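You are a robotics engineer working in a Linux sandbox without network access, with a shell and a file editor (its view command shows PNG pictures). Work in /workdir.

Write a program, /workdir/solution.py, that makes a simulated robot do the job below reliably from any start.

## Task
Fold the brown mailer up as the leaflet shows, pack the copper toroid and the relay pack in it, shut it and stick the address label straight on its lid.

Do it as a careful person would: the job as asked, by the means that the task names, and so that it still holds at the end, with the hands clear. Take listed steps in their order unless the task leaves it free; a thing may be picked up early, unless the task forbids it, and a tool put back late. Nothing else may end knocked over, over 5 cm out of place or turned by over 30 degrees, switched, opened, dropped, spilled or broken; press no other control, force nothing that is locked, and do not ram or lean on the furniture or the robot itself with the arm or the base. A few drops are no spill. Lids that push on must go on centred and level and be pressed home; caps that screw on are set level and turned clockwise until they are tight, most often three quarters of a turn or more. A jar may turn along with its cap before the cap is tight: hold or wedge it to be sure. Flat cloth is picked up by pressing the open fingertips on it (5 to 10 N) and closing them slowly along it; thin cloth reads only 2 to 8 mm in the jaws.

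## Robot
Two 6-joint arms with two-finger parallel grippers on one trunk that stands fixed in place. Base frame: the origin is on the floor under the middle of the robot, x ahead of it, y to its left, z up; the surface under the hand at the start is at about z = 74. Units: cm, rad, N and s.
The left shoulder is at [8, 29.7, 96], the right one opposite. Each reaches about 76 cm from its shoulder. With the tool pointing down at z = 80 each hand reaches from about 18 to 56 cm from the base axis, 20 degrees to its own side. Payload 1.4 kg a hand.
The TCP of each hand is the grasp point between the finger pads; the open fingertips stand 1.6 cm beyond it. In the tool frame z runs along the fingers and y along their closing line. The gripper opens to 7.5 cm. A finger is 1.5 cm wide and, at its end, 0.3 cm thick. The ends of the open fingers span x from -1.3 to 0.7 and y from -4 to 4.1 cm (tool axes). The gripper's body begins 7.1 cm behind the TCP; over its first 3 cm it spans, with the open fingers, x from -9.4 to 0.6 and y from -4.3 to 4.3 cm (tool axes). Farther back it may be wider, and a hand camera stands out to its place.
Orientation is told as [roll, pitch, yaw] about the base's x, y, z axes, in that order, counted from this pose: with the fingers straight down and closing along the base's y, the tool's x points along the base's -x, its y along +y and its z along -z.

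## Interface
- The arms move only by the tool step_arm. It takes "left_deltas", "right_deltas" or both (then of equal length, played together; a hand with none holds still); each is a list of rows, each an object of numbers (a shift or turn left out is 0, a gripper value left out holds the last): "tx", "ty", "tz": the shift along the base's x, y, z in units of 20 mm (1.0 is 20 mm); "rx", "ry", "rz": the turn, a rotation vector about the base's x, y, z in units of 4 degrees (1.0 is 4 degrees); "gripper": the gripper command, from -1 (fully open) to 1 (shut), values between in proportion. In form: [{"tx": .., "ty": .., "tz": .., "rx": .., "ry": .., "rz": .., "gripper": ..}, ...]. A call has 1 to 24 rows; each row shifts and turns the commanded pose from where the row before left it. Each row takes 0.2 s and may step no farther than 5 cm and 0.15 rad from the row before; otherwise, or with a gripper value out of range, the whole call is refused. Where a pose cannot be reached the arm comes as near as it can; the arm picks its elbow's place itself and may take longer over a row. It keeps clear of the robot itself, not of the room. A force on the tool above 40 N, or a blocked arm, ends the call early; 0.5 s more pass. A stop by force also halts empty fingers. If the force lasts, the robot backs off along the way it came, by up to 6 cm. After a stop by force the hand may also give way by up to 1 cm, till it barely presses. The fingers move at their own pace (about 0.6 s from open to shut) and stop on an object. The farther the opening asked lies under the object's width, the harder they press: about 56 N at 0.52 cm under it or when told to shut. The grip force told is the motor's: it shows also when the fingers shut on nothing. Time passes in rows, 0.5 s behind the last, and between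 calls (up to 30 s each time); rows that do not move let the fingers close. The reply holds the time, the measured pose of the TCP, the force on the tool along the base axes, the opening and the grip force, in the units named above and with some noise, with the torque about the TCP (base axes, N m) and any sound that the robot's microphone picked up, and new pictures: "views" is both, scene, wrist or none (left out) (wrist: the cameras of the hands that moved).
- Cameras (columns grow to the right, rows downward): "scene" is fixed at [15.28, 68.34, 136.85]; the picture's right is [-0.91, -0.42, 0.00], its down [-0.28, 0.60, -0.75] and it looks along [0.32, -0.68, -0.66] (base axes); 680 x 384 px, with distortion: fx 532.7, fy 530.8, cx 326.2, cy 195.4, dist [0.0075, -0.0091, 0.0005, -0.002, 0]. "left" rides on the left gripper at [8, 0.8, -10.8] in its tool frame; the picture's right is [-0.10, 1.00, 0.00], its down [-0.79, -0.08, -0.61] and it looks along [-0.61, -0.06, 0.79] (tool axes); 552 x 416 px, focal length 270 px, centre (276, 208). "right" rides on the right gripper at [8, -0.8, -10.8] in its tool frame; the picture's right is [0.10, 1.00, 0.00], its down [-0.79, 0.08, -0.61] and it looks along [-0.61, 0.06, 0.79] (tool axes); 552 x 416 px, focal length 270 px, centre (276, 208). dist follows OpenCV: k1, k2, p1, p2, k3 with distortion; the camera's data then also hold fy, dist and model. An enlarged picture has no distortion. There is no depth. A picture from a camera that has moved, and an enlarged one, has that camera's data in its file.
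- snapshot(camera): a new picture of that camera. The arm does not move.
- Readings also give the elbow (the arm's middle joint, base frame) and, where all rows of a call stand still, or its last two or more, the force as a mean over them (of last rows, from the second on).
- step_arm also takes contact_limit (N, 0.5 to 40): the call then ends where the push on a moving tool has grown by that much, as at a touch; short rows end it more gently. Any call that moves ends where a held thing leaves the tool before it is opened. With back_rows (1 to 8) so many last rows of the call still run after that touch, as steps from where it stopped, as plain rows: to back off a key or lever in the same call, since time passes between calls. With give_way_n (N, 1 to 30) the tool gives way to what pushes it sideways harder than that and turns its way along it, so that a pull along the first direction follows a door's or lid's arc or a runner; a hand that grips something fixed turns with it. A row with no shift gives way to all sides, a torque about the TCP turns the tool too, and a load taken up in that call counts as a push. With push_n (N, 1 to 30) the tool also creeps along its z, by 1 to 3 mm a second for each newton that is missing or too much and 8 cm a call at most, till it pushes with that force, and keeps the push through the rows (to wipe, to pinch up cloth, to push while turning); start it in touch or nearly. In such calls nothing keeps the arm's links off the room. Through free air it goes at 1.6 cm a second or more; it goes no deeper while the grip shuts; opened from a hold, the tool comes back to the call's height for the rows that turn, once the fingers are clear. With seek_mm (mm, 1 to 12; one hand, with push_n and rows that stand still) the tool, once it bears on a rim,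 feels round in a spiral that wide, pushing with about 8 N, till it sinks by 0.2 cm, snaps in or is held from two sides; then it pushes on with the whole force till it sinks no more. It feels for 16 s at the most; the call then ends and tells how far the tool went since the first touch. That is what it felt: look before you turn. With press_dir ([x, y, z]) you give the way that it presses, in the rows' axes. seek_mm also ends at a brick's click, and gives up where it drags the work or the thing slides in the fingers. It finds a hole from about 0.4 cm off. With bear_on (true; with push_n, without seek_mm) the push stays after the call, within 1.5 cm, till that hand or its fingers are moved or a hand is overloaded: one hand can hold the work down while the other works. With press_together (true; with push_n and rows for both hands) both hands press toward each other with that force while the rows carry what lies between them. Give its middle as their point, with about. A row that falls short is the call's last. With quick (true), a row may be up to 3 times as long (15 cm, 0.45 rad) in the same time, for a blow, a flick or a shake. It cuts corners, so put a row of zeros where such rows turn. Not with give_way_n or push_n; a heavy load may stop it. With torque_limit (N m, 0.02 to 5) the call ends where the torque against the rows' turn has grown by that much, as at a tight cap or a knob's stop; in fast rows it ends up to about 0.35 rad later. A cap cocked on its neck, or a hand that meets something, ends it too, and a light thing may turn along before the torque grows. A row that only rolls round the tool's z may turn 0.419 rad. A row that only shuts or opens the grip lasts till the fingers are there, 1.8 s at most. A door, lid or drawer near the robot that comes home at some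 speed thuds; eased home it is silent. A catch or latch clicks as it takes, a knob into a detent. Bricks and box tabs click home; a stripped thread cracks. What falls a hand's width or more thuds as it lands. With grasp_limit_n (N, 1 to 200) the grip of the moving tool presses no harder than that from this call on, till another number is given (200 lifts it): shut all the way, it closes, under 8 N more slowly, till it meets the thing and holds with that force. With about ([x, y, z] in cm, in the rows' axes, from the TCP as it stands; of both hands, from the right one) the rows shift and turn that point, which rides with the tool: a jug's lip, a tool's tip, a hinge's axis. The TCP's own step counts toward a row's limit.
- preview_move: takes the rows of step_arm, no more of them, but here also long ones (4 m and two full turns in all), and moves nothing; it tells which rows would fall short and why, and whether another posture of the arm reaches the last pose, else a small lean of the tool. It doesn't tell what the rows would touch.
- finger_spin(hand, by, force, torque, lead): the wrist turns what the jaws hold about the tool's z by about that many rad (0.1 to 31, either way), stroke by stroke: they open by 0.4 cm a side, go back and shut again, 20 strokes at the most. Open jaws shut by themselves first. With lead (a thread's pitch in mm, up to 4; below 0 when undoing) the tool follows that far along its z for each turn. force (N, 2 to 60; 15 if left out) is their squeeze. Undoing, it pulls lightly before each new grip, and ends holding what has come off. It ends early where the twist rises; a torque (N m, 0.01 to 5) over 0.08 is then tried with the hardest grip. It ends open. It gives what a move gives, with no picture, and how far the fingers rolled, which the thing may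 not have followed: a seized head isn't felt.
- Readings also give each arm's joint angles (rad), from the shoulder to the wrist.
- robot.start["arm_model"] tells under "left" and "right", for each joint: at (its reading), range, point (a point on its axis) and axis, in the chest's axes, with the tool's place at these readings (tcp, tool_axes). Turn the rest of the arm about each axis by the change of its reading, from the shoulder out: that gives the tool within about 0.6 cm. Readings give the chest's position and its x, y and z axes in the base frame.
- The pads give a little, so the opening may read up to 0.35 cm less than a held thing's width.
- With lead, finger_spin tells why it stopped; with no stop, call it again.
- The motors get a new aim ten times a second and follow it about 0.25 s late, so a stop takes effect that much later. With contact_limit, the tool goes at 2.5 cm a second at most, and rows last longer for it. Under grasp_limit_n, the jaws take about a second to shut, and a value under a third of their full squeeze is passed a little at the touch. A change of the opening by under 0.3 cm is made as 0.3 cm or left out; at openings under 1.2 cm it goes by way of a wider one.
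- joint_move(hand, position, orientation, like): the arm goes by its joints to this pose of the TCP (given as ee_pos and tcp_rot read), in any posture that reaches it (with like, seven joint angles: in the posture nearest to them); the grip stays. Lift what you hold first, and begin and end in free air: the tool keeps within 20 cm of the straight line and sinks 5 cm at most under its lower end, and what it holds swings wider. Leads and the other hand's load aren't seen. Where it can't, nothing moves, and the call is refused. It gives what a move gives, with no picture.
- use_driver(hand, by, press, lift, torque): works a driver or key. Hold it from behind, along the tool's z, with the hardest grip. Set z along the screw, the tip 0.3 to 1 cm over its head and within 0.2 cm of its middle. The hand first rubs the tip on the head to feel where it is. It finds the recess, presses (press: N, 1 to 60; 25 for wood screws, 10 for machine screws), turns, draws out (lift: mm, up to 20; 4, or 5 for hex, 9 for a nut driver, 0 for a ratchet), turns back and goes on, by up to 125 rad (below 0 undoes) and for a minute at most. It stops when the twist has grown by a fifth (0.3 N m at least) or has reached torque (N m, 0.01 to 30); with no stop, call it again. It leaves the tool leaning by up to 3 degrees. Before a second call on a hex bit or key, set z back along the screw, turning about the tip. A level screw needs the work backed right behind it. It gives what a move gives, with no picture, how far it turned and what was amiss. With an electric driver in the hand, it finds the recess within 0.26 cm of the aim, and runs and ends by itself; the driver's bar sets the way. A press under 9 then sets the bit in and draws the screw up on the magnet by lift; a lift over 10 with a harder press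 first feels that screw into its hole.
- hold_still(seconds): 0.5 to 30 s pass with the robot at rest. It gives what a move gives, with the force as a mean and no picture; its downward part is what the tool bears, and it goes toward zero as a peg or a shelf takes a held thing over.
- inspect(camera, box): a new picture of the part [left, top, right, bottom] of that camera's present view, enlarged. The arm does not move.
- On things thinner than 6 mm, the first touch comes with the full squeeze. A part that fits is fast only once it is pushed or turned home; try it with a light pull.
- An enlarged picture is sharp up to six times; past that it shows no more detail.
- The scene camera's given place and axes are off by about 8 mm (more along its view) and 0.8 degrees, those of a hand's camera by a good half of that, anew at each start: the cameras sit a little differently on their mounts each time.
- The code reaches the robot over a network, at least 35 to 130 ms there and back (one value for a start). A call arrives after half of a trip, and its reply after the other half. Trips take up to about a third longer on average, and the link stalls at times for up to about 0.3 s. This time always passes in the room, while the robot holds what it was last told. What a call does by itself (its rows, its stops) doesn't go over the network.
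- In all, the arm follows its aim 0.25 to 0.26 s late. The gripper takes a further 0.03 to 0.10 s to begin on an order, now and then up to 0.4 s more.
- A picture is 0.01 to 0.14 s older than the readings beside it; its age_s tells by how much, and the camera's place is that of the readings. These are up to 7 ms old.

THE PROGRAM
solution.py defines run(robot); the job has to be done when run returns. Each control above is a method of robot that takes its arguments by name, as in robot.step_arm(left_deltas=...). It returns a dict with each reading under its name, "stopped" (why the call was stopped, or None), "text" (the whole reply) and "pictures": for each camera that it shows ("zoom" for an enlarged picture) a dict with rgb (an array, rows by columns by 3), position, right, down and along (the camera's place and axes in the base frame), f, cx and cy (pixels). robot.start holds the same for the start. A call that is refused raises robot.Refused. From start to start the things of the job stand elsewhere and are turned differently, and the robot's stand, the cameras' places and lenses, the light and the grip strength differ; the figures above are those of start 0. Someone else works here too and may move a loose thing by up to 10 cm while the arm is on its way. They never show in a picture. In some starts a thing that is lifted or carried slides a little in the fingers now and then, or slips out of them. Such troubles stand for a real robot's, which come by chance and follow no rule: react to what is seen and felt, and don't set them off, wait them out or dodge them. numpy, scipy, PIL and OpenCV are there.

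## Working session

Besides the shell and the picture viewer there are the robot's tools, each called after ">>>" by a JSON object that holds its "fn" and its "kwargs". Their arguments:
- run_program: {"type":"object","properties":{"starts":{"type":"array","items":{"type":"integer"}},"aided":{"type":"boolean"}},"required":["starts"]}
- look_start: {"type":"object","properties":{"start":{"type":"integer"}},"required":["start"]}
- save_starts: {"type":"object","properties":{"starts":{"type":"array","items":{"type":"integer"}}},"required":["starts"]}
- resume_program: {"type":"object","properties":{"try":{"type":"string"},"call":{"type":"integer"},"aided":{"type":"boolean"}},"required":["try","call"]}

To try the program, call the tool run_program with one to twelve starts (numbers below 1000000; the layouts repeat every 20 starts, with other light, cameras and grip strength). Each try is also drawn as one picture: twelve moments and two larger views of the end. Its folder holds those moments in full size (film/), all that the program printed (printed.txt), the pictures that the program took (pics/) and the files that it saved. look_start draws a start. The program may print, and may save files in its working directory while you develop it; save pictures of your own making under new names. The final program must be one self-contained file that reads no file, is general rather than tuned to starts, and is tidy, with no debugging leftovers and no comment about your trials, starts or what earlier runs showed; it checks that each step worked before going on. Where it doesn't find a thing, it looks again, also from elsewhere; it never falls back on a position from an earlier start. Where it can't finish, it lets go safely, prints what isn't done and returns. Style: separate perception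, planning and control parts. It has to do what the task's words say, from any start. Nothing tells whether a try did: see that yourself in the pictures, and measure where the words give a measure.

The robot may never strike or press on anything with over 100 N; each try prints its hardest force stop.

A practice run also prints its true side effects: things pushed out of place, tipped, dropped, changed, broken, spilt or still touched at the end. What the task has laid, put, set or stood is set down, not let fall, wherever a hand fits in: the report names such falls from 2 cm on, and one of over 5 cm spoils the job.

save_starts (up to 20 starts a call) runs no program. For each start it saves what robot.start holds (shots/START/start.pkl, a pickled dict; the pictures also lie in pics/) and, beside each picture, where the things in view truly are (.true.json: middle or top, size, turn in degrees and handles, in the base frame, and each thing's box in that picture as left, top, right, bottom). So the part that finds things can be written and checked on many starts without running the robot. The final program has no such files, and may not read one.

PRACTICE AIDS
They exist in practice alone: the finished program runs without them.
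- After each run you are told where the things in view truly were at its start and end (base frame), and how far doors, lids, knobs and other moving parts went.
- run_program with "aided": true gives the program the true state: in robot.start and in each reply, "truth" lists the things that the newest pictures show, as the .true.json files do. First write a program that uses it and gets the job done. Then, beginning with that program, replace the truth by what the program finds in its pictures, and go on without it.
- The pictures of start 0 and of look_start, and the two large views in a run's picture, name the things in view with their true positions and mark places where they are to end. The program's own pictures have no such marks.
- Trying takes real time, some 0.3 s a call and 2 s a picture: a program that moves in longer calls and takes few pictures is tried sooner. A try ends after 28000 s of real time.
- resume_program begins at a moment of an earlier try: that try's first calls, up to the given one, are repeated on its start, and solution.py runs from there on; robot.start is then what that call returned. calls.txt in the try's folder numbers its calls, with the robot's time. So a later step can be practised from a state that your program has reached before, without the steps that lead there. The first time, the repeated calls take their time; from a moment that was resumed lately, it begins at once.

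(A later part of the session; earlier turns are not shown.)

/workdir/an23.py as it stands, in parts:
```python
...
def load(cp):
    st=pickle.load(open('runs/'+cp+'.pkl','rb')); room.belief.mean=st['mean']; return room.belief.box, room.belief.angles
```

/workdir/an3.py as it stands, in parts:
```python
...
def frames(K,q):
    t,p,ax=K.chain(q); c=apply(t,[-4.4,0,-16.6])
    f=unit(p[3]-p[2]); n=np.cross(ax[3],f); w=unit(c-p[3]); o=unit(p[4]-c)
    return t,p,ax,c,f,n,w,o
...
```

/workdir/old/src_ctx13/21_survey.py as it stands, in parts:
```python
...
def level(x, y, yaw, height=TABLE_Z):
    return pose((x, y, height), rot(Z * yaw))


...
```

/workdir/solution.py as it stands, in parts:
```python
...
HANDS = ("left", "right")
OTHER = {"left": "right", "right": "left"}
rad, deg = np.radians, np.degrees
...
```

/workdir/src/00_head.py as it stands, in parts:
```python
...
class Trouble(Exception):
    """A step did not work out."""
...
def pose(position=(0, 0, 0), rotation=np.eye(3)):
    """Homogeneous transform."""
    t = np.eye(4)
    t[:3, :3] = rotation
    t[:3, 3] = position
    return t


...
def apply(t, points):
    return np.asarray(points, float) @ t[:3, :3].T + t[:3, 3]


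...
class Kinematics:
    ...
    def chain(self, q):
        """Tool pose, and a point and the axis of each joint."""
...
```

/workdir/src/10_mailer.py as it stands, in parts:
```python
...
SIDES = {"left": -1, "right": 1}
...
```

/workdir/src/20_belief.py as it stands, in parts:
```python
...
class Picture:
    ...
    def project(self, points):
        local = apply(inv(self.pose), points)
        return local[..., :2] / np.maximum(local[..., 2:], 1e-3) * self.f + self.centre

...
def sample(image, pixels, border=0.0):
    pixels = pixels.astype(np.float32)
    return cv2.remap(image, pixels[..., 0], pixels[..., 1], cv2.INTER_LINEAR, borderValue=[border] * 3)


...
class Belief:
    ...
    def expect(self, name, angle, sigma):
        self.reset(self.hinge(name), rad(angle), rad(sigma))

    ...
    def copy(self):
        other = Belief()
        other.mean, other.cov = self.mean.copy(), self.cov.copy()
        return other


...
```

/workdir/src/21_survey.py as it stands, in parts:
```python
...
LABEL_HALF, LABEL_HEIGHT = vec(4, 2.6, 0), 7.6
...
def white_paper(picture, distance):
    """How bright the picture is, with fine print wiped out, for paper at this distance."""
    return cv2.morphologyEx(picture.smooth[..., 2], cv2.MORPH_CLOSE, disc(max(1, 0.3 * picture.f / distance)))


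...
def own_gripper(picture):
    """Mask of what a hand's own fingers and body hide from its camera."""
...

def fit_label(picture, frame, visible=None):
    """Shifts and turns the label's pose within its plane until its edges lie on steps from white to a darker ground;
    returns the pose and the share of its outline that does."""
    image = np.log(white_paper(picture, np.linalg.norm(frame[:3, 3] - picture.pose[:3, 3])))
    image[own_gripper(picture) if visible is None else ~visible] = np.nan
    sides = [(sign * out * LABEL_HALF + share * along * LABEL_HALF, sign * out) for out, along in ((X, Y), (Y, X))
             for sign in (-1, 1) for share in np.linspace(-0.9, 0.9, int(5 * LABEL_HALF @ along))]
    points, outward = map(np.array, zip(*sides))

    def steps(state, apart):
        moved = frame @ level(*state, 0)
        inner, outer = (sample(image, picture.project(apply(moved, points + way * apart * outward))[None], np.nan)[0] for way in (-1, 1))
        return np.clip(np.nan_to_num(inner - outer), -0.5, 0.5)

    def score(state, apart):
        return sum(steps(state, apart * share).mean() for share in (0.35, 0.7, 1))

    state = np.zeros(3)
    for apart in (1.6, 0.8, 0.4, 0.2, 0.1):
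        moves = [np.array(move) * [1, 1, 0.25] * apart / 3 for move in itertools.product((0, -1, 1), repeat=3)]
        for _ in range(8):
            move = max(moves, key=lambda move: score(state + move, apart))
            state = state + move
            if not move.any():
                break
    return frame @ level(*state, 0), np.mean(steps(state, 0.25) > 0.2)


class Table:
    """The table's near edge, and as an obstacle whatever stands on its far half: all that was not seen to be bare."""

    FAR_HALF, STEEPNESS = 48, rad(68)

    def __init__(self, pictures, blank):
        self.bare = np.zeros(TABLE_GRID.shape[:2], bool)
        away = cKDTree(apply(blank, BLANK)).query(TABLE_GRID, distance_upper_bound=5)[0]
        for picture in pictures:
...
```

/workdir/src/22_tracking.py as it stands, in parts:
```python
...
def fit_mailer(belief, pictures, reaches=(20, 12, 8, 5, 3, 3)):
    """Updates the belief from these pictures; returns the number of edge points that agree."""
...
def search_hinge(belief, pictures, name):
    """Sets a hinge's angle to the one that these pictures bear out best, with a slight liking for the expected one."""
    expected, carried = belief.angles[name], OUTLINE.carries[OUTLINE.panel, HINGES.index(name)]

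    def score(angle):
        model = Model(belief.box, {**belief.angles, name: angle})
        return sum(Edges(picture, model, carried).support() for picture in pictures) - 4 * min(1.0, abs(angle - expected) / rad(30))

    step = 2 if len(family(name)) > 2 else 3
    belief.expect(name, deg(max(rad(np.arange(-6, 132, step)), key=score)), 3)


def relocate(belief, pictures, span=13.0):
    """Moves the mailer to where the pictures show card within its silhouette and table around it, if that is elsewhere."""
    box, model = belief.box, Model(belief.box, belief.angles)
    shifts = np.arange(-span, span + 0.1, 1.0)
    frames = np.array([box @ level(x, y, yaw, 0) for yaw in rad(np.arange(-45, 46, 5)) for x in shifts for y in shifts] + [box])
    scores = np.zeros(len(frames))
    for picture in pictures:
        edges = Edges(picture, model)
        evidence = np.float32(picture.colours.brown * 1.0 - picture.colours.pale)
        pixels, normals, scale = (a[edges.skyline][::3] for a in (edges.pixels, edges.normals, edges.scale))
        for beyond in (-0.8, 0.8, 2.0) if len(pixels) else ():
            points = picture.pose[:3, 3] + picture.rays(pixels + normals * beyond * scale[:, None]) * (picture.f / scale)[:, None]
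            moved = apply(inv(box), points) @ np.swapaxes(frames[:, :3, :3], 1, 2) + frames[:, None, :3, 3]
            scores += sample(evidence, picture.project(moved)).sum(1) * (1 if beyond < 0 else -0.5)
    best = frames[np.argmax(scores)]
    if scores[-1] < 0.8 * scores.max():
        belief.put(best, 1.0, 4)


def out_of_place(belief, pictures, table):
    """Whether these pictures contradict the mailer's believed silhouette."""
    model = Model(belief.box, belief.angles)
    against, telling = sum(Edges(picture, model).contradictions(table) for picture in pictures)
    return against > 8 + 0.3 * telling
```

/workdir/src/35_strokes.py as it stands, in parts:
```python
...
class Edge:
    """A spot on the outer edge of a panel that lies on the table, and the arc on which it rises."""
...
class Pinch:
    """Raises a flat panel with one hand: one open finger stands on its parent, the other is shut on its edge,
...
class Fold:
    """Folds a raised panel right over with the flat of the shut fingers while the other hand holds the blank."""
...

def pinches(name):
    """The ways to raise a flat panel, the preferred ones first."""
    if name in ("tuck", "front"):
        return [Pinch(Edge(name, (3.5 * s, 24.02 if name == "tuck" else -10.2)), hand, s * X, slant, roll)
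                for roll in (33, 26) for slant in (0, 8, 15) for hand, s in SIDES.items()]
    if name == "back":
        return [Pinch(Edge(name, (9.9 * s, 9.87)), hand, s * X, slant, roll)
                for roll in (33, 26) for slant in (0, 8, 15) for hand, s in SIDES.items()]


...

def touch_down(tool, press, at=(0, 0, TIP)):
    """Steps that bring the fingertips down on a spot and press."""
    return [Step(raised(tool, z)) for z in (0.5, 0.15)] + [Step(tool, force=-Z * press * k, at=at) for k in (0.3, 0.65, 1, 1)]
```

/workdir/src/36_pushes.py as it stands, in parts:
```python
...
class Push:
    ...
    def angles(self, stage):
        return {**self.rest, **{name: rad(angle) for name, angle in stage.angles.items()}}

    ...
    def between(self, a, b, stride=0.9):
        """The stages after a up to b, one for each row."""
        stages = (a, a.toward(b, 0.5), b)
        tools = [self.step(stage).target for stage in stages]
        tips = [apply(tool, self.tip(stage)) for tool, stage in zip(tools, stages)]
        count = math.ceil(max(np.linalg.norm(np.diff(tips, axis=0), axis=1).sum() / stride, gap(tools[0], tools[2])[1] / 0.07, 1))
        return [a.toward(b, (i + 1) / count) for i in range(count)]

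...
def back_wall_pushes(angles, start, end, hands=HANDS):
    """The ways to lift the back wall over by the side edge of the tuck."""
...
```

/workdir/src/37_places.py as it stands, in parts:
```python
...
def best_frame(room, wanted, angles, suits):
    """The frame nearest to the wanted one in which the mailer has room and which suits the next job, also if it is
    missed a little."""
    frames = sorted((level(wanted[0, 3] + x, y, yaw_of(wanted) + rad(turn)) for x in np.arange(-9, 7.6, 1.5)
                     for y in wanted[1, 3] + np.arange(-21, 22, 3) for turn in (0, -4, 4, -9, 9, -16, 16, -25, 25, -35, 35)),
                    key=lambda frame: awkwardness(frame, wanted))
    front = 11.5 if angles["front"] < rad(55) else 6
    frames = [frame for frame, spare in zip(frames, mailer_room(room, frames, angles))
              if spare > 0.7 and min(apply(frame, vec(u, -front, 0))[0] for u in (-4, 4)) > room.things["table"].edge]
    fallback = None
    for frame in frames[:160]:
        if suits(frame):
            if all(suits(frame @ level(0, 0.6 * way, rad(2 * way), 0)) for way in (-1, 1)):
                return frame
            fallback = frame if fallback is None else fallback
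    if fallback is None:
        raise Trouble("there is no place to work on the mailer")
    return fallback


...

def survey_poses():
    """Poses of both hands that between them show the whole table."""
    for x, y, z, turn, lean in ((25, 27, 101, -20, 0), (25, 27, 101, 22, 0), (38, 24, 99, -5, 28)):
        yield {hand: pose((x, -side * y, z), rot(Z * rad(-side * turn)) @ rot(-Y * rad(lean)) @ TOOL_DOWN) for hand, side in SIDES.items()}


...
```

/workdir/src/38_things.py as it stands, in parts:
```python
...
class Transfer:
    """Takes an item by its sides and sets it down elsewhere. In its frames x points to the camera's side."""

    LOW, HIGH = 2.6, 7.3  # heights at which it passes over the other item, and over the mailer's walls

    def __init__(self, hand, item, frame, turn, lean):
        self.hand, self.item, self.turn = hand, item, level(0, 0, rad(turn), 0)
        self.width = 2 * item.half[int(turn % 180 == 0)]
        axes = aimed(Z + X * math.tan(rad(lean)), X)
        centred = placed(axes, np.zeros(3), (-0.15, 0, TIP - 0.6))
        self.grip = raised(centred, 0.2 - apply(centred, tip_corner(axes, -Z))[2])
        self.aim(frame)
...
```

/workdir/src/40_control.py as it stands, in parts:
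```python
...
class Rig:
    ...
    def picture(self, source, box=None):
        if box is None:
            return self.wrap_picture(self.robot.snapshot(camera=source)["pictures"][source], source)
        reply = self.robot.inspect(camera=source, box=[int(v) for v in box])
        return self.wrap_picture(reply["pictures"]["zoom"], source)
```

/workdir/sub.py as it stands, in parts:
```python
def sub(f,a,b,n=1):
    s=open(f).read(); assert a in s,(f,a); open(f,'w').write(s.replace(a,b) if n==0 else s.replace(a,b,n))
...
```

```bash
cd /workdir && cat src/36_pushes.py
```

```text
def _finger_surface():
    """Points over the finger on the tool's +y side, with the jaws shut."""
    points = []
    for back in np.r_[np.arange(0, 3, 0.25), np.arange(3, 7.3, 0.5)]:
        low, high, thickness = finger_section(back)
        points += [(x, y, TIP - back) for x in np.linspace(low, high, 3 + int(2 * (high - low))) for y in (0, thickness)]
    return np.array(points)


FINGER_SURFACE = _finger_surface()


def leaning(side, back, camera):
    """Tool axes with the wrist so many degrees toward the mailer's right and toward its front."""
    return aimed(Z + X * math.tan(rad(side)) - Y * math.tan(rad(back)), camera)


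class Stage:
    """A moment of a push: hinge angles (degrees), the fingertip's spot on the panel, the tool's axes, the force,
    how far the finger stays off the panel, and the opening."""

    def __init__(self, angles, spot, axes, force=0.0, off=0.0, width=0.0):
        self.angles, self.spot, self.axes, self.force, self.off, self.width = angles, vec(*spot), axes, force, off, width

    def toward(self, other, share):
        mix = lambda a, b: a + (b - a) * share
        return Stage({name: mix(angle, other.angles[name]) for name, angle in self.angles.items()},
                     mix(self.spot, other.spot), blend(pose(rotation=self.axes), pose(rotation=other.axes), share)[:3, :3],
                     mix(self.force, other.force), mix(self.off, other.off), mix(self.width, other.width))


class Push:
    """Turns panels by pushing on the outside of one of them with a finger, while the other hand holds the mailer."""

    GAIN, CORRECTIONS = 1.2, 2  # N for each cm that the finger trails, and how often that is made up at a stage

    def __init__(self, hand, panel, angles, stages, returns, holds, finger=0, touched=(), reach_in=4.5):
        """`returns` are the stages on the way back; `finger` picks one of the open fingers by its side of the tool;
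        `touched` are further panels that the fingers may touch; `holds` gives the other hand's choices for a frame."""
        self.hand, self.panel, self.rest, self.stages, self.returns = hand, panel, angles, stages, returns
        self.holds, self.finger, self.touched, self.hold, self.reach_in = holds, finger, [panel, *touched], None, reach_in

    def tip(self, stage):
        return vec(0, self.finger * stage.width / 2, TIP)

    def angles(self, stage):
        return {**self.rest, **{name: rad(angle) for name, angle in stage.angles.items()}}

    def normal(self, stage):
        return panel_poses(self.angles(stage))[self.panel][:3, 2]

    def step(self, stage, more=np.zeros(3)):
        """The step at which the finger lies against the panel, by its tip or by its face."""
        panel = panel_poses(self.angles(stage))[self.panel]
        tool = placed(stage.axes, apply(panel, vec(*stage.spot, 0)), self.tip(stage))
        sides = [self.finger] if stage.width else (-1, 1)
        surface = np.vstack([(FINGER_SURFACE + Y * stage.width / 2) * [1, side, 1] for side in sides])
        local = apply(inv(panel) @ tool, surface)
        through = np.where(inside_polygon(PANELS[self.panel][3], local), local[:, 2], -np.inf)
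        first = np.argmax(through)
        return Step(pose(-panel[:3, 2] * (through[first] + stage.off)) @ tool, stage.width,
                    panel[:3, :3] @ self.force(stage) + more, surface[first])

    def force(self, stage):
        """The finger's force, in the axes of the flat blank."""
        return stage.force * Z

    def between(self, a, b, stride=0.9):
        """The stages after a up to b, one for each row."""
        stages = (a, a.toward(b, 0.5), b)
        tools = [self.step(stage).target for stage in stages]
        tips = [apply(tool, self.tip(stage)) for tool, stage in zip(tools, stages)]
        count = math.ceil(max(np.linalg.norm(np.diff(tips, axis=0), axis=1).sum() / stride, gap(tools[0], tools[2])[1] / 0.07, 1))
        return [a.toward(b, (i + 1) / count) for i in range(count)]

    def drawn_back(self, stage, share=1.0):
        return self.step(stage).target @ pose(-Z * self.reach_in * share)

    def fits(self, room, frame, _):
        """Whether both hands have room with the mailer in this frame; chooses the holding hand's pose."""
        stages = self.stages[:1] + [a.toward(b, share) for a, b in zip(self.stages, self.stages[1:]) for share in (0.5, 1)]
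        stroke = [self.step(stage) for stage in stages]
        ends = [Step(self.drawn_back(stage), stage.width) for stage in (self.stages[0], self.returns[-1])]
        if not room.allows(self.hand, [step.within(frame) for step in stroke + ends], None):
            return False
        states = [self.angles(stage) for stage in stages]
        others = [name for name in PANEL_NAMES if name not in self.touched]
        for state, step in zip(states, stroke):
            postures = room.postures(self.hand, frame @ step.target, step.width)
            if (card_gap(postures, standing_card(frame, [state], self.touched), slice(None)) < 0.2
                    or card_gap(postures, standing_card(frame, [state], others), slice(FINGER_BALLS, None)) < 0.3):
                return False
        if self.holds is None:
            return True
        self.hold = choose_hold(room, OTHER[self.hand], frame, self.holds(frame), stroke + ends,
                                states + [self.angles(self.returns[-1])])
        return self.hold is not None


class Swing(Push):
    """Turns a panel that is gripped by its faces; the stages give the tool's axes in the flat blank."""

    def step(self, stage, more=None):
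        panel = panel_poses(self.angles(stage))[self.panel]
        return Step(panel @ placed(stage.axes, vec(*stage.spot, CARD / 2), (0, 0, TIP)), stage.width)


def pressing(hand, points):
    return lambda frame: presses(hand, points, frame)


def among(holds):
    return lambda _: holds


def card_gap(postures, card, balls):
    """Least distance from some of a hand's balls to these points of card."""
    return (cKDTree(card).query(postures.centres[balls])[0] - postures.radii[balls]).min() if len(card) else np.inf


def back_wall_pushes(angles, start, end, hands=HANDS):
    """The ways to lift the back wall over by the side edge of the tuck."""
    for lean, back in ((48, 20), (48, 35), (48, 45)):
        for hand in hands:
            s = SIDES[hand]
            stage = lambda wall, force, off=0.0: Stage(
                {"back": wall, "lid": 9 * force, "tuck": 2 * force}, (5.6 * s, 21),
                leaning(s * lean, np.interp(wall, [20, 80], [back, 0]), -Y), force, off)
            stages = [stage(start, 0, 0 if start < 20 else 1.5)]
            stages += [stage(wall, 0.9) for wall in np.linspace(start + 12, end, math.ceil((end - start) / 30))]
            anchors = [(-7 * s, -2), (-7.8 * s, -3)] if start < 20 else [(-u * s, -2.5) for u in (12, 13.5, 16.5)]
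            yield Push(hand, "tuck", angles, stages, [stage(0.56 * end, 0, 0.8)], pressing(OTHER[hand], anchors))


def wall_creases(angles):
    """The ways to press the raised back wall as far over as it goes, so that it will stay upright."""
    for lean, back, u in ((52, -14, 0), (58, -14, 0), (52, -20, 2)):
        for hand, s in SIDES.items():
            stage = lambda wall, force, off=0.0: Stage({"back": wall, "lid": 3 * force}, (u * s, 13.2),
                                                       leaning(s * lean, np.interp(wall, [75, 105, 145], [back, 0, 8]), -Y), force, off)
            stages = [stage(deg(angles["back"]), 0, 1.5), stage(105, 0.6), stage(130, 1.2), stage(143, 3.5)]
            yield Push(hand, "lid", angles, stages, [stage(110, 0), stage(84, 0, 1)],
                       pressing(OTHER[hand], [(-u * s, -2.5) for u in (12, 13.5, 16.5)]), touched=["tuck"])


def back_ear_pushes(side, angles, end=152):
    """The ways to sweep an ear of the back wall round until it nearly lies on that wall."""
    name, s = side + " back ear", SIDES[side]
    start = deg(angles[name])
    for lean, back, turn in ((55, 46, 100), (53, 40, 90)):
        axes = leaning(s * lean, back, s * heading(rad(-s * turn)))
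        stage = lambda ear, force, off=0.0: Stage({name: ear, "back": np.interp(ear, [60, 150], [91, 72])},
                                                  (11.6 * s, HALF_WIDTH + np.interp(ear, [0, 156], [2.4, 1.9])), axes, force, off)
        stages = [stage(start, 0, 1.6)] + [stage(ear, np.interp(ear, [30, 90], [2.2, 1.5]))
                                           for ear in np.linspace(start + 25, end, math.ceil((end - start) / 32))]
        yield Push(side, name, {**angles, "front": rad(89)}, stages, [stage(120, 0), stage(88, 0, 0.7)],
                   among(front_grips(OTHER[side], angles)))


def front_ear_swings(side, angles):
    """The ways to grip an ear of the front wall from above and turn it round."""
    name, s = side + " front ear", SIDES[side]
    for end, slant, start in ((160, 0, 20), (156, 8, 24), (160, 0, 32)):
        axes = aimed(-Y - s * X * math.tan(rad(slant)), -s * X)
        stage = lambda ear, width=0: Stage({name: ear}, (11.5 * s, -7.1), axes, 0, 0, width)
        start = max(start, deg(angles[name]))
        yield Swing(side, name, angles, [stage(start, 5), stage(start), stage(90), stage(end)], [stage(94), stage(94, 2.5)],
                    pressing(OTHER[side], [(-u * s, v) for u, v in ((5, 0), (12, 0), (13.5, -2.5))]), touched=["front"])


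def roll_pushes(side, angles):
    """The ways to raise a side wall and curl its strip over the ears, ending with a finger on either side of it."""
    s = SIDES[side]
    names = [side + part for part in (" outer", " top", " inner")]
    for back in (31, 36, 25):
        def stage(wall, top, inner, reach, lean, force, width=0.0):
            return Stage(dict(zip(names, (wall, top, inner))), (s * (15.11 + reach), np.interp(wall, [15, 70], [-2.5, 0])),
                         leaning(s * lean, np.interp(wall, [20, 90], [5, back]), -Y), force, 0, width)
        stages = [stage(5, 4, 3, 4.4, 52, 0), stage(15, 12, 6, 4.2, 48, 0.7), stage(40, 22, 10, 3.6, 32, 0.7),
                  stage(65, 22, 10, 3.6, 15, 0.7), stage(88, 24, 10, 3.6, 5, 0.8), stage(92, 48, 12, 3.6, 0, 1.6, 3.0),
                  stage(91, 76, 12, 3.8, 0, 1.6, 5.8), stage(90, 96, 20, 4.0, 0, 1.6, 5.2),
                  stage(90, 96, 48, 4.2, 0, 1.6, 3.8), stage(90, 90, 70, 4.2, 0, 1.6, 2.4)]
        yield Push(side, names[2], {**angles, "front": rad(89)}, stages, stages[-1:], among(front_grips(OTHER[side], angles)), s,
                   names[:2] + [side + " front ear", side + " back ear"])


def across(side, slant):
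    """Tool axes for gripping a panel by its faces, with the wrist toward the blank's back and so far to one side."""
    return aimed(Y * math.cos(rad(slant)) + SIDES[side] * X * math.sin(rad(slant)), SIDES[side] * X - Y)


def tuck_grips(hand, angles, then):
    """Holds on the flat tuck's side edge, which take the lid from some hinge angles to others."""
    flats = [placed(across(hand, slant), vec(5.6 * SIDES[hand], 20.8, CARD / 2), (0, 0, TIP)) for slant in (79, 85)]
    return [Grip(panel_poses(then)["tuck"] @ flat, ("tuck",), panel_poses(angles)["tuck"] @ flat, 1, 3.4) for flat in flats]


def leaned(angles, lean):
    """The hinge angles once the lid has been taken to a slope in degrees, with the back wall giving its share."""
    wall = angles["back"] + 0.35 * (rad(lean) - slope(angles, "lid"))
    return {**angles, "back": wall, "lid": rad(lean) - wall}


def swing(hand, name, angles, spot, axes, course, holds):
    """Grips a panel and takes it through a course of slopes for the lid and angles for itself; the last is its rest."""
    def stage(state, width=0):
        lid = leaned(angles, state[0])
        return Stage({"back": deg(lid["back"]), "lid": deg(lid["lid"]), name: state[1]}, spot, axes, 0, 0, width)
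    return Swing(hand, name, angles, [stage(course[0], 5.5)] + [stage(state) for state in course[:-1]],
                 [stage(course[-1]), stage(course[-1], 2.5)], among(holds), touched=["lid", "tuck", hand + " wing"])


def wing_swings(side, angles):
    """The ways to crease a wing while the other hand holds the lid upright."""
    name = side + " wing"
    for end in (149, 144, 138):
        course = [(88, angle) for angle in (deg(angles[name]), 75, end, 92)]
        for slant in (35, 32):
            yield swing(side, name, angles, (11.7 * SIDES[side], 15.3), across(side, slant), course,
                        tuck_grips(OTHER[side], angles, leaned(angles, 88)))


def tuck_swings(angles):
    """The ways to crease the tuck, while the other hand tilts the mailer back to bring the turn within the wrist's range."""
    for tilt in (20, 24, 28, 32):
        for slant in (60, 50, 72):
            for hand, s in SIDES.items():
                stage = lambda tuck, share, width=0: Stage({"tilt": tilt * share, "lid": -4 * share, "tuck": tuck}, (5.7 * s, 21.1),
                                                           across(hand, slant), 0, 0, width)
                start, grips = deg(angles["tuck"]), [FrontGrip(OTHER[hand], angles, 2.6, low, 3.7, 3.2) for low in (59, 55)]
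                yield Swing(hand, "tuck", angles, [stage(start, 0, 5), stage(start, 0), stage(max(start, 45), 0.7), stage(109, 1)],
                            [stage(75, 0.5), stage(60, 0), stage(60, 0, 2)], among(grips),
                            touched=["lid", hand + " wing"], reach_in=3.6)


def lid_presses(hand, frame, spot, force):
    """Ways to press on the level lid."""
    return presses(hand, [spot], frame, HEIGHT + CARD, force, ("lid", "tuck", "left wing", "right wing"))


class FrontStop:
    """A finger before the front wall, for the mailer to lean on."""

    width, touched = 0.0, ("front",)

    def __init__(self, axes, along):
        self.tool = placed(axes, vec(along, -HALF_WIDTH, 3.2), tip_corner(axes, Y))
        self.force, self.approach = Y * 0.01, pose(vec(0, -2, 2)) @ self.tool

    def taking(self):
        return [Step(pose(vec(0, -y, z)) @ self.tool) for y, z in ((2, 1), (1.8, 0), (1.2, 0), (0.6, 0), (0, 0))]

    def loosening(self):
        return []

    def leaving(self):
        return [Step(pose(vec(0, -y, 0)) @ self.tool @ pose(-back * Z)) for y, back in ((0.5, 0), (1, 1), (1, 3), (1, 5), (1, 7))]


class Shutting:
    """Shuts the lid with one open hand: its front finger bends the tuck in, the other closes on the lid behind it,
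    the wedge so held is led in behind the front wall, and the rear finger presses the lid down. The other hand keeps
    the mailer from sliding while the lid is steep."""

    REACH, WIDE = 3.6, 5.6  # of the fingertips beyond the tuck's crease, and their opening at first

    def __init__(self, hand, angles, side, first):
        """The wrist leans to the side throughout, and at first by so many degrees to the front."""
        self.hand, self.rest, self.hold = hand, angles, None
        self.upright = aimed(Z + SIDES[hand] * X * math.tan(rad(side)), SIDES[hand] * X)
        start, bent = vec(deg(angles["lid"]), deg(angles["tuck"]), first), vec(10, 100, -20)
        wedge = lambda lid, tuck: (lid + tuck / 2 - 90, 2 * self.REACH * math.cos(rad(tuck / 2)))
        mixes = lambda a, b, count: np.linspace(a, b, count + 1)[1:]
        self.approach = raised(self.step("tuck", start[:2], first, self.WIDE).target, 2.5)
        self.bending = [Step(raised(self.approach, -down), self.WIDE) for down in (1, 1.8, 2.4)]
        self.bending += [self.step("tuck", row[:2], row[2], self.WIDE, row[3]) for row in mixes([*start, 0.8], [*bent, 2.5], 7)]
        self.bending += [self.step("tuck", row[:2], *row[2:], 2.5) for row in mixes([*bent, self.WIDE], [18, 102, *wedge(18, 102)], 4)]
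        self.leaning = [self.step("lid", state, *wedge(*state), 2.5, np.interp(state[0], [20, 50], [2, 1]))
                        for state in mixes([18, 102], [46, 106], 9)]
        self.leading = [self.step("lid", state, *wedge(*state), 3, 0.7) for state in mixes([46, 106], [58, 116], 4)]
        self.leading += [self.step("lid", (lid, 90), 26, 3.8, 3.5) for lid in mixes(58, 72, 4)]
        self.pressing = [self.step("lid", (lid, 90), lean, width, 4) for lid, lean, width in mixes([72, 26, 3.8], [77, 0, 4.4], 5)]
        self.pressing += [self.step("lid", (lid, 90), 0, width, force) for lid, width, force in (
            (78, 5.4, 5), (79, 6.4, 5), (83, 6.4, 6), (87, 6.4, 8), (90, 6.4, 10), (90, 6.4, 13), (90, 6.4, 13))]

    def state(self, lid, tuck):
        return {**self.rest, "lid": rad(lid), "tuck": rad(tuck)}

    def step(self, panel, state, lean, width, down=0.0, forward=0.0):
        """The step with a fingertip on the tuck or the lid, at these angles of the two; the wrist leans to the front."""
        way, axes = 1 if panel == "tuck" else -1, rot(X * rad(lean)) @ self.upright
        spot = vec(SIDES[self.hand], PANELS["tuck"][1][1] + way * self.REACH, 0)
        tip = vec(0.6, -way * np.sign(self.upright[1, 1]) * width / 2, TIP)
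        return Step(placed(axes, apply(panel_poses(self.state(*state))[panel], spot), tip), width, -Z * down - Y * forward, tip)

    def fits(self, room, frame, _):
        held = [Step(self.approach, self.WIDE)] + self.bending[::3] + self.leaning[::-4]
        if not room.allows(self.hand, [step.within(frame) for step in held + self.leading[::-3] + self.pressing[::2]], None):
            return False
        s = -SIDES[self.hand]
        stops = [FrontStop(leaning(s * side, front, s * X), s * along) for along in (1, 2.5) for side in (48, 56) for front in (14, 24)]
        self.hold = choose_hold(room, OTHER[self.hand], frame, stops, held, [self.rest, self.state(46, 106)])
        return self.hold is not None


def shuttings(angles):
    return (Shutting(hand, angles, side, first) for first in (-8, 4) for side in (30, 40) for hand in HANDS)
```

```bash
cd /workdir && cut -c1-220 runs/090_start14/printed.txt | head -50; python3 - <<'E'
import json,glob
for s in range(20):
    T=json.load(open(f'shots/{s}/pics/000_scene.true.json'))
    T=T if isinstance(T,list) else T.get('things',T)
    d={t['name']:t for t in T}
    print(s,[(k,d[k].get('size'),d[k].get('centre')) for k in ('address label','relay pack','copper toroid') if k in d])
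E
```

```text
1 look n 342 box 35.24 -1.48 -94.8 true [35.3, -1.4, 74.2] -95.0 0 front=80/79 lfe=-1/0 rfe=-1/0 t 134.2
2 look n 118 box 37.51 -0.48 -89.8 true [37.7, -0.4, 74.2] -90.0 0 front=80/79 lfe=-1/0 rfe=-1/0 t 143.1
3 look n 187 box 37.53 -0.50 -90.1 true [37.7, -0.4, 74.2] -90.0 0 rfe=-1/0 t 147.7
   tilt -0.7 w 7.02 f 16.4 drift 0.00 [0.8, 0.3, 22.1] -0.08 0.18
4 under [37.8, -0.5, 74.2] -90.0 0 bw=10 rbe=4 rfe=-1
True
5 look n 77 box 37.44 -0.88 -91.8 true [37.6, -0.8, 74.2] -92.0 0 back=2/2 front=80/80 lid=1/2 rbe=1/1 rfe=-1/0 ro=0/0 t 165.5
   at [19, 8, 2] lag [ 0.8  -0.13  0.73] more 3.4 {'tuck': 0, 'lid': 8, 'back': 10}
   at [52, 8, 2] lag [0.63 0.52 0.44] more 3.1 {'tuck': 0, 'lid': 11, 'back': 48}
   at [85, 8, 2] lag [-0.09  0.32  0.72] more -0.7 {'tuck': 1, 'lid': 7, 'back': 89}
6 pushed [37.8, -1.0, 74.1] -94.0 0 bw=88 fw=80 lid=6 rbe=1 rfe=-1 tf=0
7 one [37.8, -1.0, 74.1] -94.0 0 bw=44 fw=80 lid=1 rbe=1 rfe=-1 tf=0
8 look n 146 box 37.64 -1.00 -93.5 true [37.8, -1.0, 74.1] -94.0 0 back=44/44 front=80/80 lfe=-1/0 lid=1/1 tuck=0/0 t 191.2
   at [56, 8, 2] lag [-0.15 -0.01  0.87] more 0.4 {'tuck': 1, 'lid': 2}
   at [94, 8, 2] lag [-0.2   0.16  0.73] more 0.0 {'tuck': 1, 'lid': 6, 'back': 97}
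   at [132, 8, 2] lag [-0.01  0.05  0.13] more -0.1 {'tuck': 1, 'lid': 6}
9 pushed [37.7, -1.0, 74.2] -94.0 0 fw=80 lfe=-1 lwt=0 lid=6 rfe=-1 tf=0
10 two [37.7, -1.0, 74.2] -94.0 0 bw=65 fw=80 lfe=-1 lwt=0 lid=1 tf=0
11 look n 92 box 37.63 -0.93 -93.7 true [37.7, -1.0, 74.2] -94.0 0 back=65/65 lfe=-1/0 lt=0/0 lid=1/1 tuck=0/0 t 216.3
   at [105, 2] lag [-0.05 -0.12  0.73] more 0.5 {'lid': 1, 'back': 104}
   at [130, 4] lag [ 0.02 -0.09  0.44] more -1.0 {'lid': 2, 'back': 130}
   at [143, 10] lag [ 0.08 -0.76 -0.08] more 0.4 {'lid': 7, 'back': 139}
12 pushed [37.5, -1.0, 74.2] -94.0 0 bw=142 fw=80 lbe=-12 lfe=-1 lwt=0 lid=7 tf=0
13 three [37.5, -1.0, 74.2] -95.0 0 bw=83 lbe=0 lfe=-1 lwt=0 lid=1 rbe=0 tf=0
CHECKPOINT back call 155
14 look n 102 box 37.54 -1.10 -94.6 true [37.5, -1.0, 74.2] -95.0 0 back=83/84 front=80/80 lbe=0/0 lfe=-1/0 lt=0/0 rbe=0/0 t 264.2
   at [25, 90] lag [0.22 0.17 0.26] more -1.0 {'rbe': 27, 'back': 84}
   at [56, 84] lag [-0.   -0.29  0.11] more -0.1 {'rbe': 47, 'back': 87}
   at [87, 78] lag [0.12 0.09 0.32] more -0.3 {'rbe': 91, 'back': 84}
   [173] stopped in row 1 (left hand): the force on the tool passed its limit at 40 N (the readings are from after the stop); the commanded pose is now the measured one
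stopped: stopped in row 1 (left hand): the force on the tool passed its limit at 40 N (the readings are from after the stop); the commanded pose is now the measured one
Traceback (most recent call last):
  File "solution.py", line 1868, in run
    b.push(b.choose(ear_pushes(n,A()),n),2); b.truth(n.replace(' ','_'))
    ~~~~~~^^^^^^^^^^^^^^^^^^^^^^^^^^^^^^^^^
  File "solution.py", line 1621, in push
    self.sweep(plan)
    ~~~~~~~~~~^^^^^^
  File "solution.py", line 1705, in sweep
    self.play(frame, **{hand: path})
    ~~~~~~~~~^^^^^^^^^^^^^^^^^^^^^^^
  File "solution.py", line 1454, in play
    self.rig.play({hand: [step.within(frame) for step in path] for hand, path in paths.items()}, **options or {})
    ~~~~~~~~~~~~~^^^^^^^^^^^^^^^^^^^^^^^^^^^^^^^^^^^^^^^^^^^^^^^^^^^^^^^^^^^^^^^^^^^^^^^^^^^^^^^^^^^^^^^^^^^^^^^^
  File "solution.py", line 1383, in play
    played = self.send({hand: self.arms[hand].rows([path[min(i, len(path) - 1)] for i in part])
0 [('address label', [8.0, 5.2, 0.0], [40.0, -22.6, 81.6]), ('relay pack', [6.6, 4.2, 1.7], [48.2, 26.7, 74.8]), ('copper toroid', [4.6, 4.6, 1.7], [30.2, 29.4, 74.8])]
1 [('address label', [8.0, 5.2, 0.0], [36.9, -48.6, 81.6]), ('relay pack', [6.6, 4.2, 1.7], [46.8, 29.0, 74.8]), ('copper toroid', [4.6, 4.6, 1.7], [37.2, 8.5, 74.8])]
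2 [('address label', [8.0, 5.2, 0.0], [26.8, -36.8, 81.6]), ('relay pack', [6.6, 4.2, 1.7], [51.6, 34.6, 74.8]), ('copper toroid', [4.6, 4.6, 1.7], [28.5, 27.8, 74.8])]
3 [('address label', [8.0, 5.2, 0.0], [42.9, -42.1, 81.6]), ('relay pack', [6.6, 4.2, 1.7], [60.4, 19.8, 74.8]), ('copper toroid', [4.6, 4.6, 1.7], [49.9, 7.8, 74.8])]
4 [('address label', [8.0, 5.2, 0.0], [45.9, -28.7, 81.6]), ('relay pack', [6.6, 4.2, 1.7], [39.5, 42.8, 74.8]), ('copper toroid', [4.6, 4.6, 1.7], [41.0, 26.6, 74.8])]
5 [('address label', [8.0, 5.2, 0.0], [47.5, -33.1, 81.6]), ('relay pack', [6.6, 4.2, 1.7], [58.9, 34.9, 74.8]), ('copper toroid', [4.6, 4.6, 1.7], [46.2, 35.8, 74.8])]
6 [('address label', [8.0, 5.2, 0.0], [59.3, -41.1, 81.6]), ('relay pack', [6.6, 4.2, 1.7], [51.1, 12.3, 74.8]), ('copper toroid', [4.6, 4.6, 1.7], [39.6, 15.6, 74.8])]
7 [('address label', [8.0, 5.2, 0.0], [40.9, -35.9, 81.6]), ('relay pack', [6.6, 4.2, 1.7], [42.2, 24.0, 74.8]), ('copper toroid', [4.6, 4.6, 1.7], [31.6, 25.6, 74.8])]
8 [('address label', [8.0, 5.2, 0.0], [44.9, -31.8, 81.6]), ('relay pack', [6.6, 4.2, 1.7], [59.7, 42.0, 74.8]), ('copper toroid', [4.6, 4.6, 1.7], [38.3, 25.6, 74.8])]
9 [('address label', [8.0, 5.2, 0.0], [42.4, -36.0, 81.6]), ('relay pack', [6.6, 4.2, 1.7], [35.5, 34.2, 74.8]), ('copper toroid', [4.6, 4.6, 1.7], [36.2, 23.3, 74.8])]
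10 [('address label', [8.0, 5.2, 0.0], [42.7, -47.8, 81.6]), ('relay pack', [6.6, 4.2, 1.7], [24.9, 3.9, 74.8]), ('copper toroid', [4.6, 4.6, 1.7], [48.3, 11.3, 74.8])]
11 [('address label', [8.0, 5.2, 0.0], [43.9, -39.9, 81.6]), ('relay pack', [6.6, 4.2, 1.7], [43.4, 32.5, 74.8]), ('copper toroid', [4.6, 4.6, 1.7], [52.8, 14.5, 74.8])]
12 [('address label', [8.0, 5.2, 0.0], [32.5, -43.5, 81.6]), ('relay pack', [6.6, 4.2, 1.7], [50.2, 12.8, 74.8]), ('copper toroid', [4.6, 4.6, 1.7], [41.9, 17.2, 74.8])]
13 [('address label', [8.0, 5.2, 0.0], [43.1, -32.5, 81.6]), ('relay pack', [6.6, 4.2, 1.7], [49.9, 8.3, 74.8]), ('copper toroid', [4.6, 4.6, 1.7], [36.2, 21.5, 74.8])]
14 [('address label', [8.0, 5.2, 0.0], [57.9, -29.0, 81.6]), ('relay pack', [6.6, 4.2, 1.7], [32.5, 27.2, 74.8]), ('copper toroid', [4.6, 4.6, 1.7], [48.5, 26.3, 74.8])]
15 [('address label', [8.0, 5.2, 0.0], [54.0, -36.1, 81.6]), ('relay pack', [6.6, 4.2, 1.7], [46.5, 23.6, 74.8]), ('copper toroid', [4.6, 4.6, 1.7], [55.3, 6.2, 74.8])]
16 [('address label', [8.0, 5.2, 0.0], [26.5, -45.5, 81.6]), ('relay pack', [6.6, 4.2, 1.7], [45.8, 32.9, 74.8]), ('copper toroid', [4.6, 4.6, 1.7], [50.1, 19.9, 74.8])]
17 [('address label', [8.0, 5.2, 0.0], [38.1, -37.2, 81.6]), ('relay pack', [6.6, 4.2, 1.7], [38.3, 34.7, 74.8]), ('copper toroid', [4.6, 4.6, 1.7], [60.8, 12.6, 74.8])]
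18 [('address label', [8.0, 5.2, 0.0], [59.8, -31.3, 81.6]), ('relay pack', [6.6, 4.2, 1.7], [69.3, 26.1, 74.8]), ('copper toroid', [4.6, 4.6, 1.7], [66.2, 42.3, 74.8])]
19 [('address label', [8.0, 5.2, 0.0], [34.3, -40.2, 81.6]), ('relay pack', [6.6, 4.2, 1.7], [41.0, 26.3, 74.8]), ('copper toroid', [4.6, 4.6, 1.7], [32.9, 25.7, 74.8])]
```

```bash
cd /workdir && cat sub.py && mkdir -p old && cp -r src old/src_ctx14 && python3 - <<'E'
from sub import *
f='src/22_tracking.py'
sub(f,'return against > 8 + 0.3 * telling','return against > 8 + 0.4 * telling')
sub(f,'rad(np.arange(-6, 132, step))','rad(np.arange(-6, 116, step))')
sub(f,'''def relocate(belief''','''def reassess(belief, pictures, hinges):
    """Fits the mailer to the pictures when these hinges may stand at any angle."""
    trial = belief.copy()
    fit_mailer(trial, pictures)
    for name in hinges:
        search_hinge(trial, pictures, name)
        belief.expect(name, deg(trial.angles[name]), 3)
    fit_mailer(belief, pictures)


def relocate(belief''')
f='src/21_survey.py'
between(f,'def fit_label(','class Table:','''def fit_label(picture, frame, ranging=False, visible=None):
    """Shifts and turns the label's pose within its plane, and if ranging along the line of sight, until its edges lie on
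    steps from white to a darker ground; returns the pose and the share of its outline that does."""
    sight = frame[:3, 3] - picture.pose[:3, 3]
    image = np.log(white_paper(picture, np.linalg.norm(sight)))
    image[own_gripper(picture) if visible is None else ~visible] = np.nan
    sides = [(sign * out * LABEL_HALF + share * along * LABEL_HALF, sign * out) for out, along in ((X, Y), (Y, X))
             for sign in (-1, 1) for share in np.linspace(-0.9, 0.9, int(5 * LABEL_HALF @ along))]
    points, outward = map(np.array, zip(*sides))
    moved = lambda state: pose(sight * state[3]) @ frame @ level(*state[:3], 0)

    def steps(state, apart):
        inner, outer = sample(image, picture.project(apply(moved(state), [points - apart * outward, points + apart * outward])), np.nan)
        return np.clip(np.nan_to_num(inner - outer), -0.5, 0.5)

    def score(state, apart):
        return sum(steps(state, apart * share).mean() for share in (0.35, 0.7, 1))

    state = np.zeros(4)
    for apart in (1.6, 0.8, 0.4, 0.2, 0.1, 0.05):
        ranges = (0, -1, 1) if ranging and apart < 0.5 else (0,)
        moves = [np.array(move) * [1, 1, 0.25, 0.2] * apart / 3 for move in itertools.product(*[(0, -1, 1)] * 3, ranges)]
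        for _ in range(8):
            move = max(moves, key=lambda move: score(state + move, apart))
            state = state + move
            if not move.any():
                break
    return moved(state), np.mean(steps(state, 0.25) > 0.2)


''')
f='src/38_things.py'
sub(f,'LOW, HIGH = 2.6, 7.3','LOW, HIGH = 2.6, 7.8')
f='src/37_places.py'
sub(f,'''    fallback = None
    for frame in frames[:160]:
        if suits(frame):
            if all(suits(frame @ level(0, 0.6 * way, rad(2 * way), 0)) for way in (-1, 1)):
                return frame
            fallback = frame if fallback is None else fallback
    if fallback is None:
        raise Trouble("there is no place to work on the mailer")
    return fallback
''','''    suiting = list(itertools.islice((frame for frame in frames[:200] if suits(frame)), 1))
    for frame in itertools.chain(suiting, frames[:200] if suiting else []):
        if all(suits(frame @ level(0, 0.6 * way, rad(2 * way), 0)) for way in (-1, 1)):
            return frame
    return suiting[0] if suiting else None
''')
sub(f,'''    missed a little."""''','''    missed a little; or None."""''')
sub(f,'''def survey_poses():
    """Poses of both hands that between them show the whole table."""
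    for x, y, z, turn, lean in ((25, 27, 101, -20, 0), (25, 27, 101, 22, 0), (38, 24, 99, -5, 28)):
        yield {hand: pose((x, -side * y, z), rot''','''def survey_poses(shift):
    """Poses of both hands that between them show the whole table."""
    for x, y, z, turn, lean in ((25, 27, 101, -20, 0), (25, 27, 101, 22, 0), (38, 24, 99, -5, 28)):
        yield {hand: pose((x + shift, -side * (y - shift), z - shift / 2), rot''')
f='src/35_strokes.py'
between(f,'def pinches(name):','def touch_down(','''class Together:
    """Strokes of several kinds that must all have room; of each kind the first that has is chosen."""

    def __init__(self, *kinds):
        self.kinds, self.chosen = kinds, []

    def fits(self, room, frame, card):
        found = (next((way for way in ways if way.fits(room, frame, card)), None) for ways in self.kinds)
        self.chosen = list(itertools.takewhile(bool, found))
        return len(self.chosen) == len(self.kinds)


def pinches(name, hands=HANDS):
    """The ways to raise the flat front wall, or the flat back wall by an ear, the preferred ones first."""
    along, out = (3.5, -10.2) if name == "front" else (9.9, 9.87)
    return [Pinch(Edge(name, (along * SIDES[hand], out)), hand, SIDES[hand] * X, slant, roll)
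            for roll in (33, 26) for slant in (0, 8, 15) for hand in hands]


def front_folds():
    """The ways to fold the raised front wall over."""
    return [Fold(Edge("front", (5.5 * s, -10.2)), hand, s * X, slant, lean, [(-2 * s, 2.6), (-4 * s, 2.6)])
            for lean in (0, -10) for slant in (12, 22, 30) for hand, s in SIDES.items()]


''')
f='src/36_pushes.py'
sub(f,'''def wall_creases(angles):''','''def front_wall_raisings(angles):
    return [Together(front_folds(), *[pinches("front")] * (angles["front"] < rad(16)).item())]


def back_wall_raisings(angles):
    return [Together(back_wall_pushes(angles, 7, 85, [hand]), pinches("back", [OTHER[hand]])) for hand in HANDS]


def wall_creases(angles):''')
E
grep -n "def between" -A8 sub.py
```

```text
def sub(f,a,b,n=1):
    s=open(f).read(); assert a in s,(f,a); open(f,'w').write(s.replace(a,b) if n==0 else s.replace(a,b,n))
def between(f,a,b,new):
    s=open(f).read(); i=s.index(a); j=s.index(b,i) if b else len(s); open(f,'w').write(s[:i]+new+s[j:])
3:def between(f,a,b,new):
4-    s=open(f).read(); i=s.index(a); j=s.index(b,i) if b else len(s); open(f,'w').write(s[:i]+new+s[j:])
```

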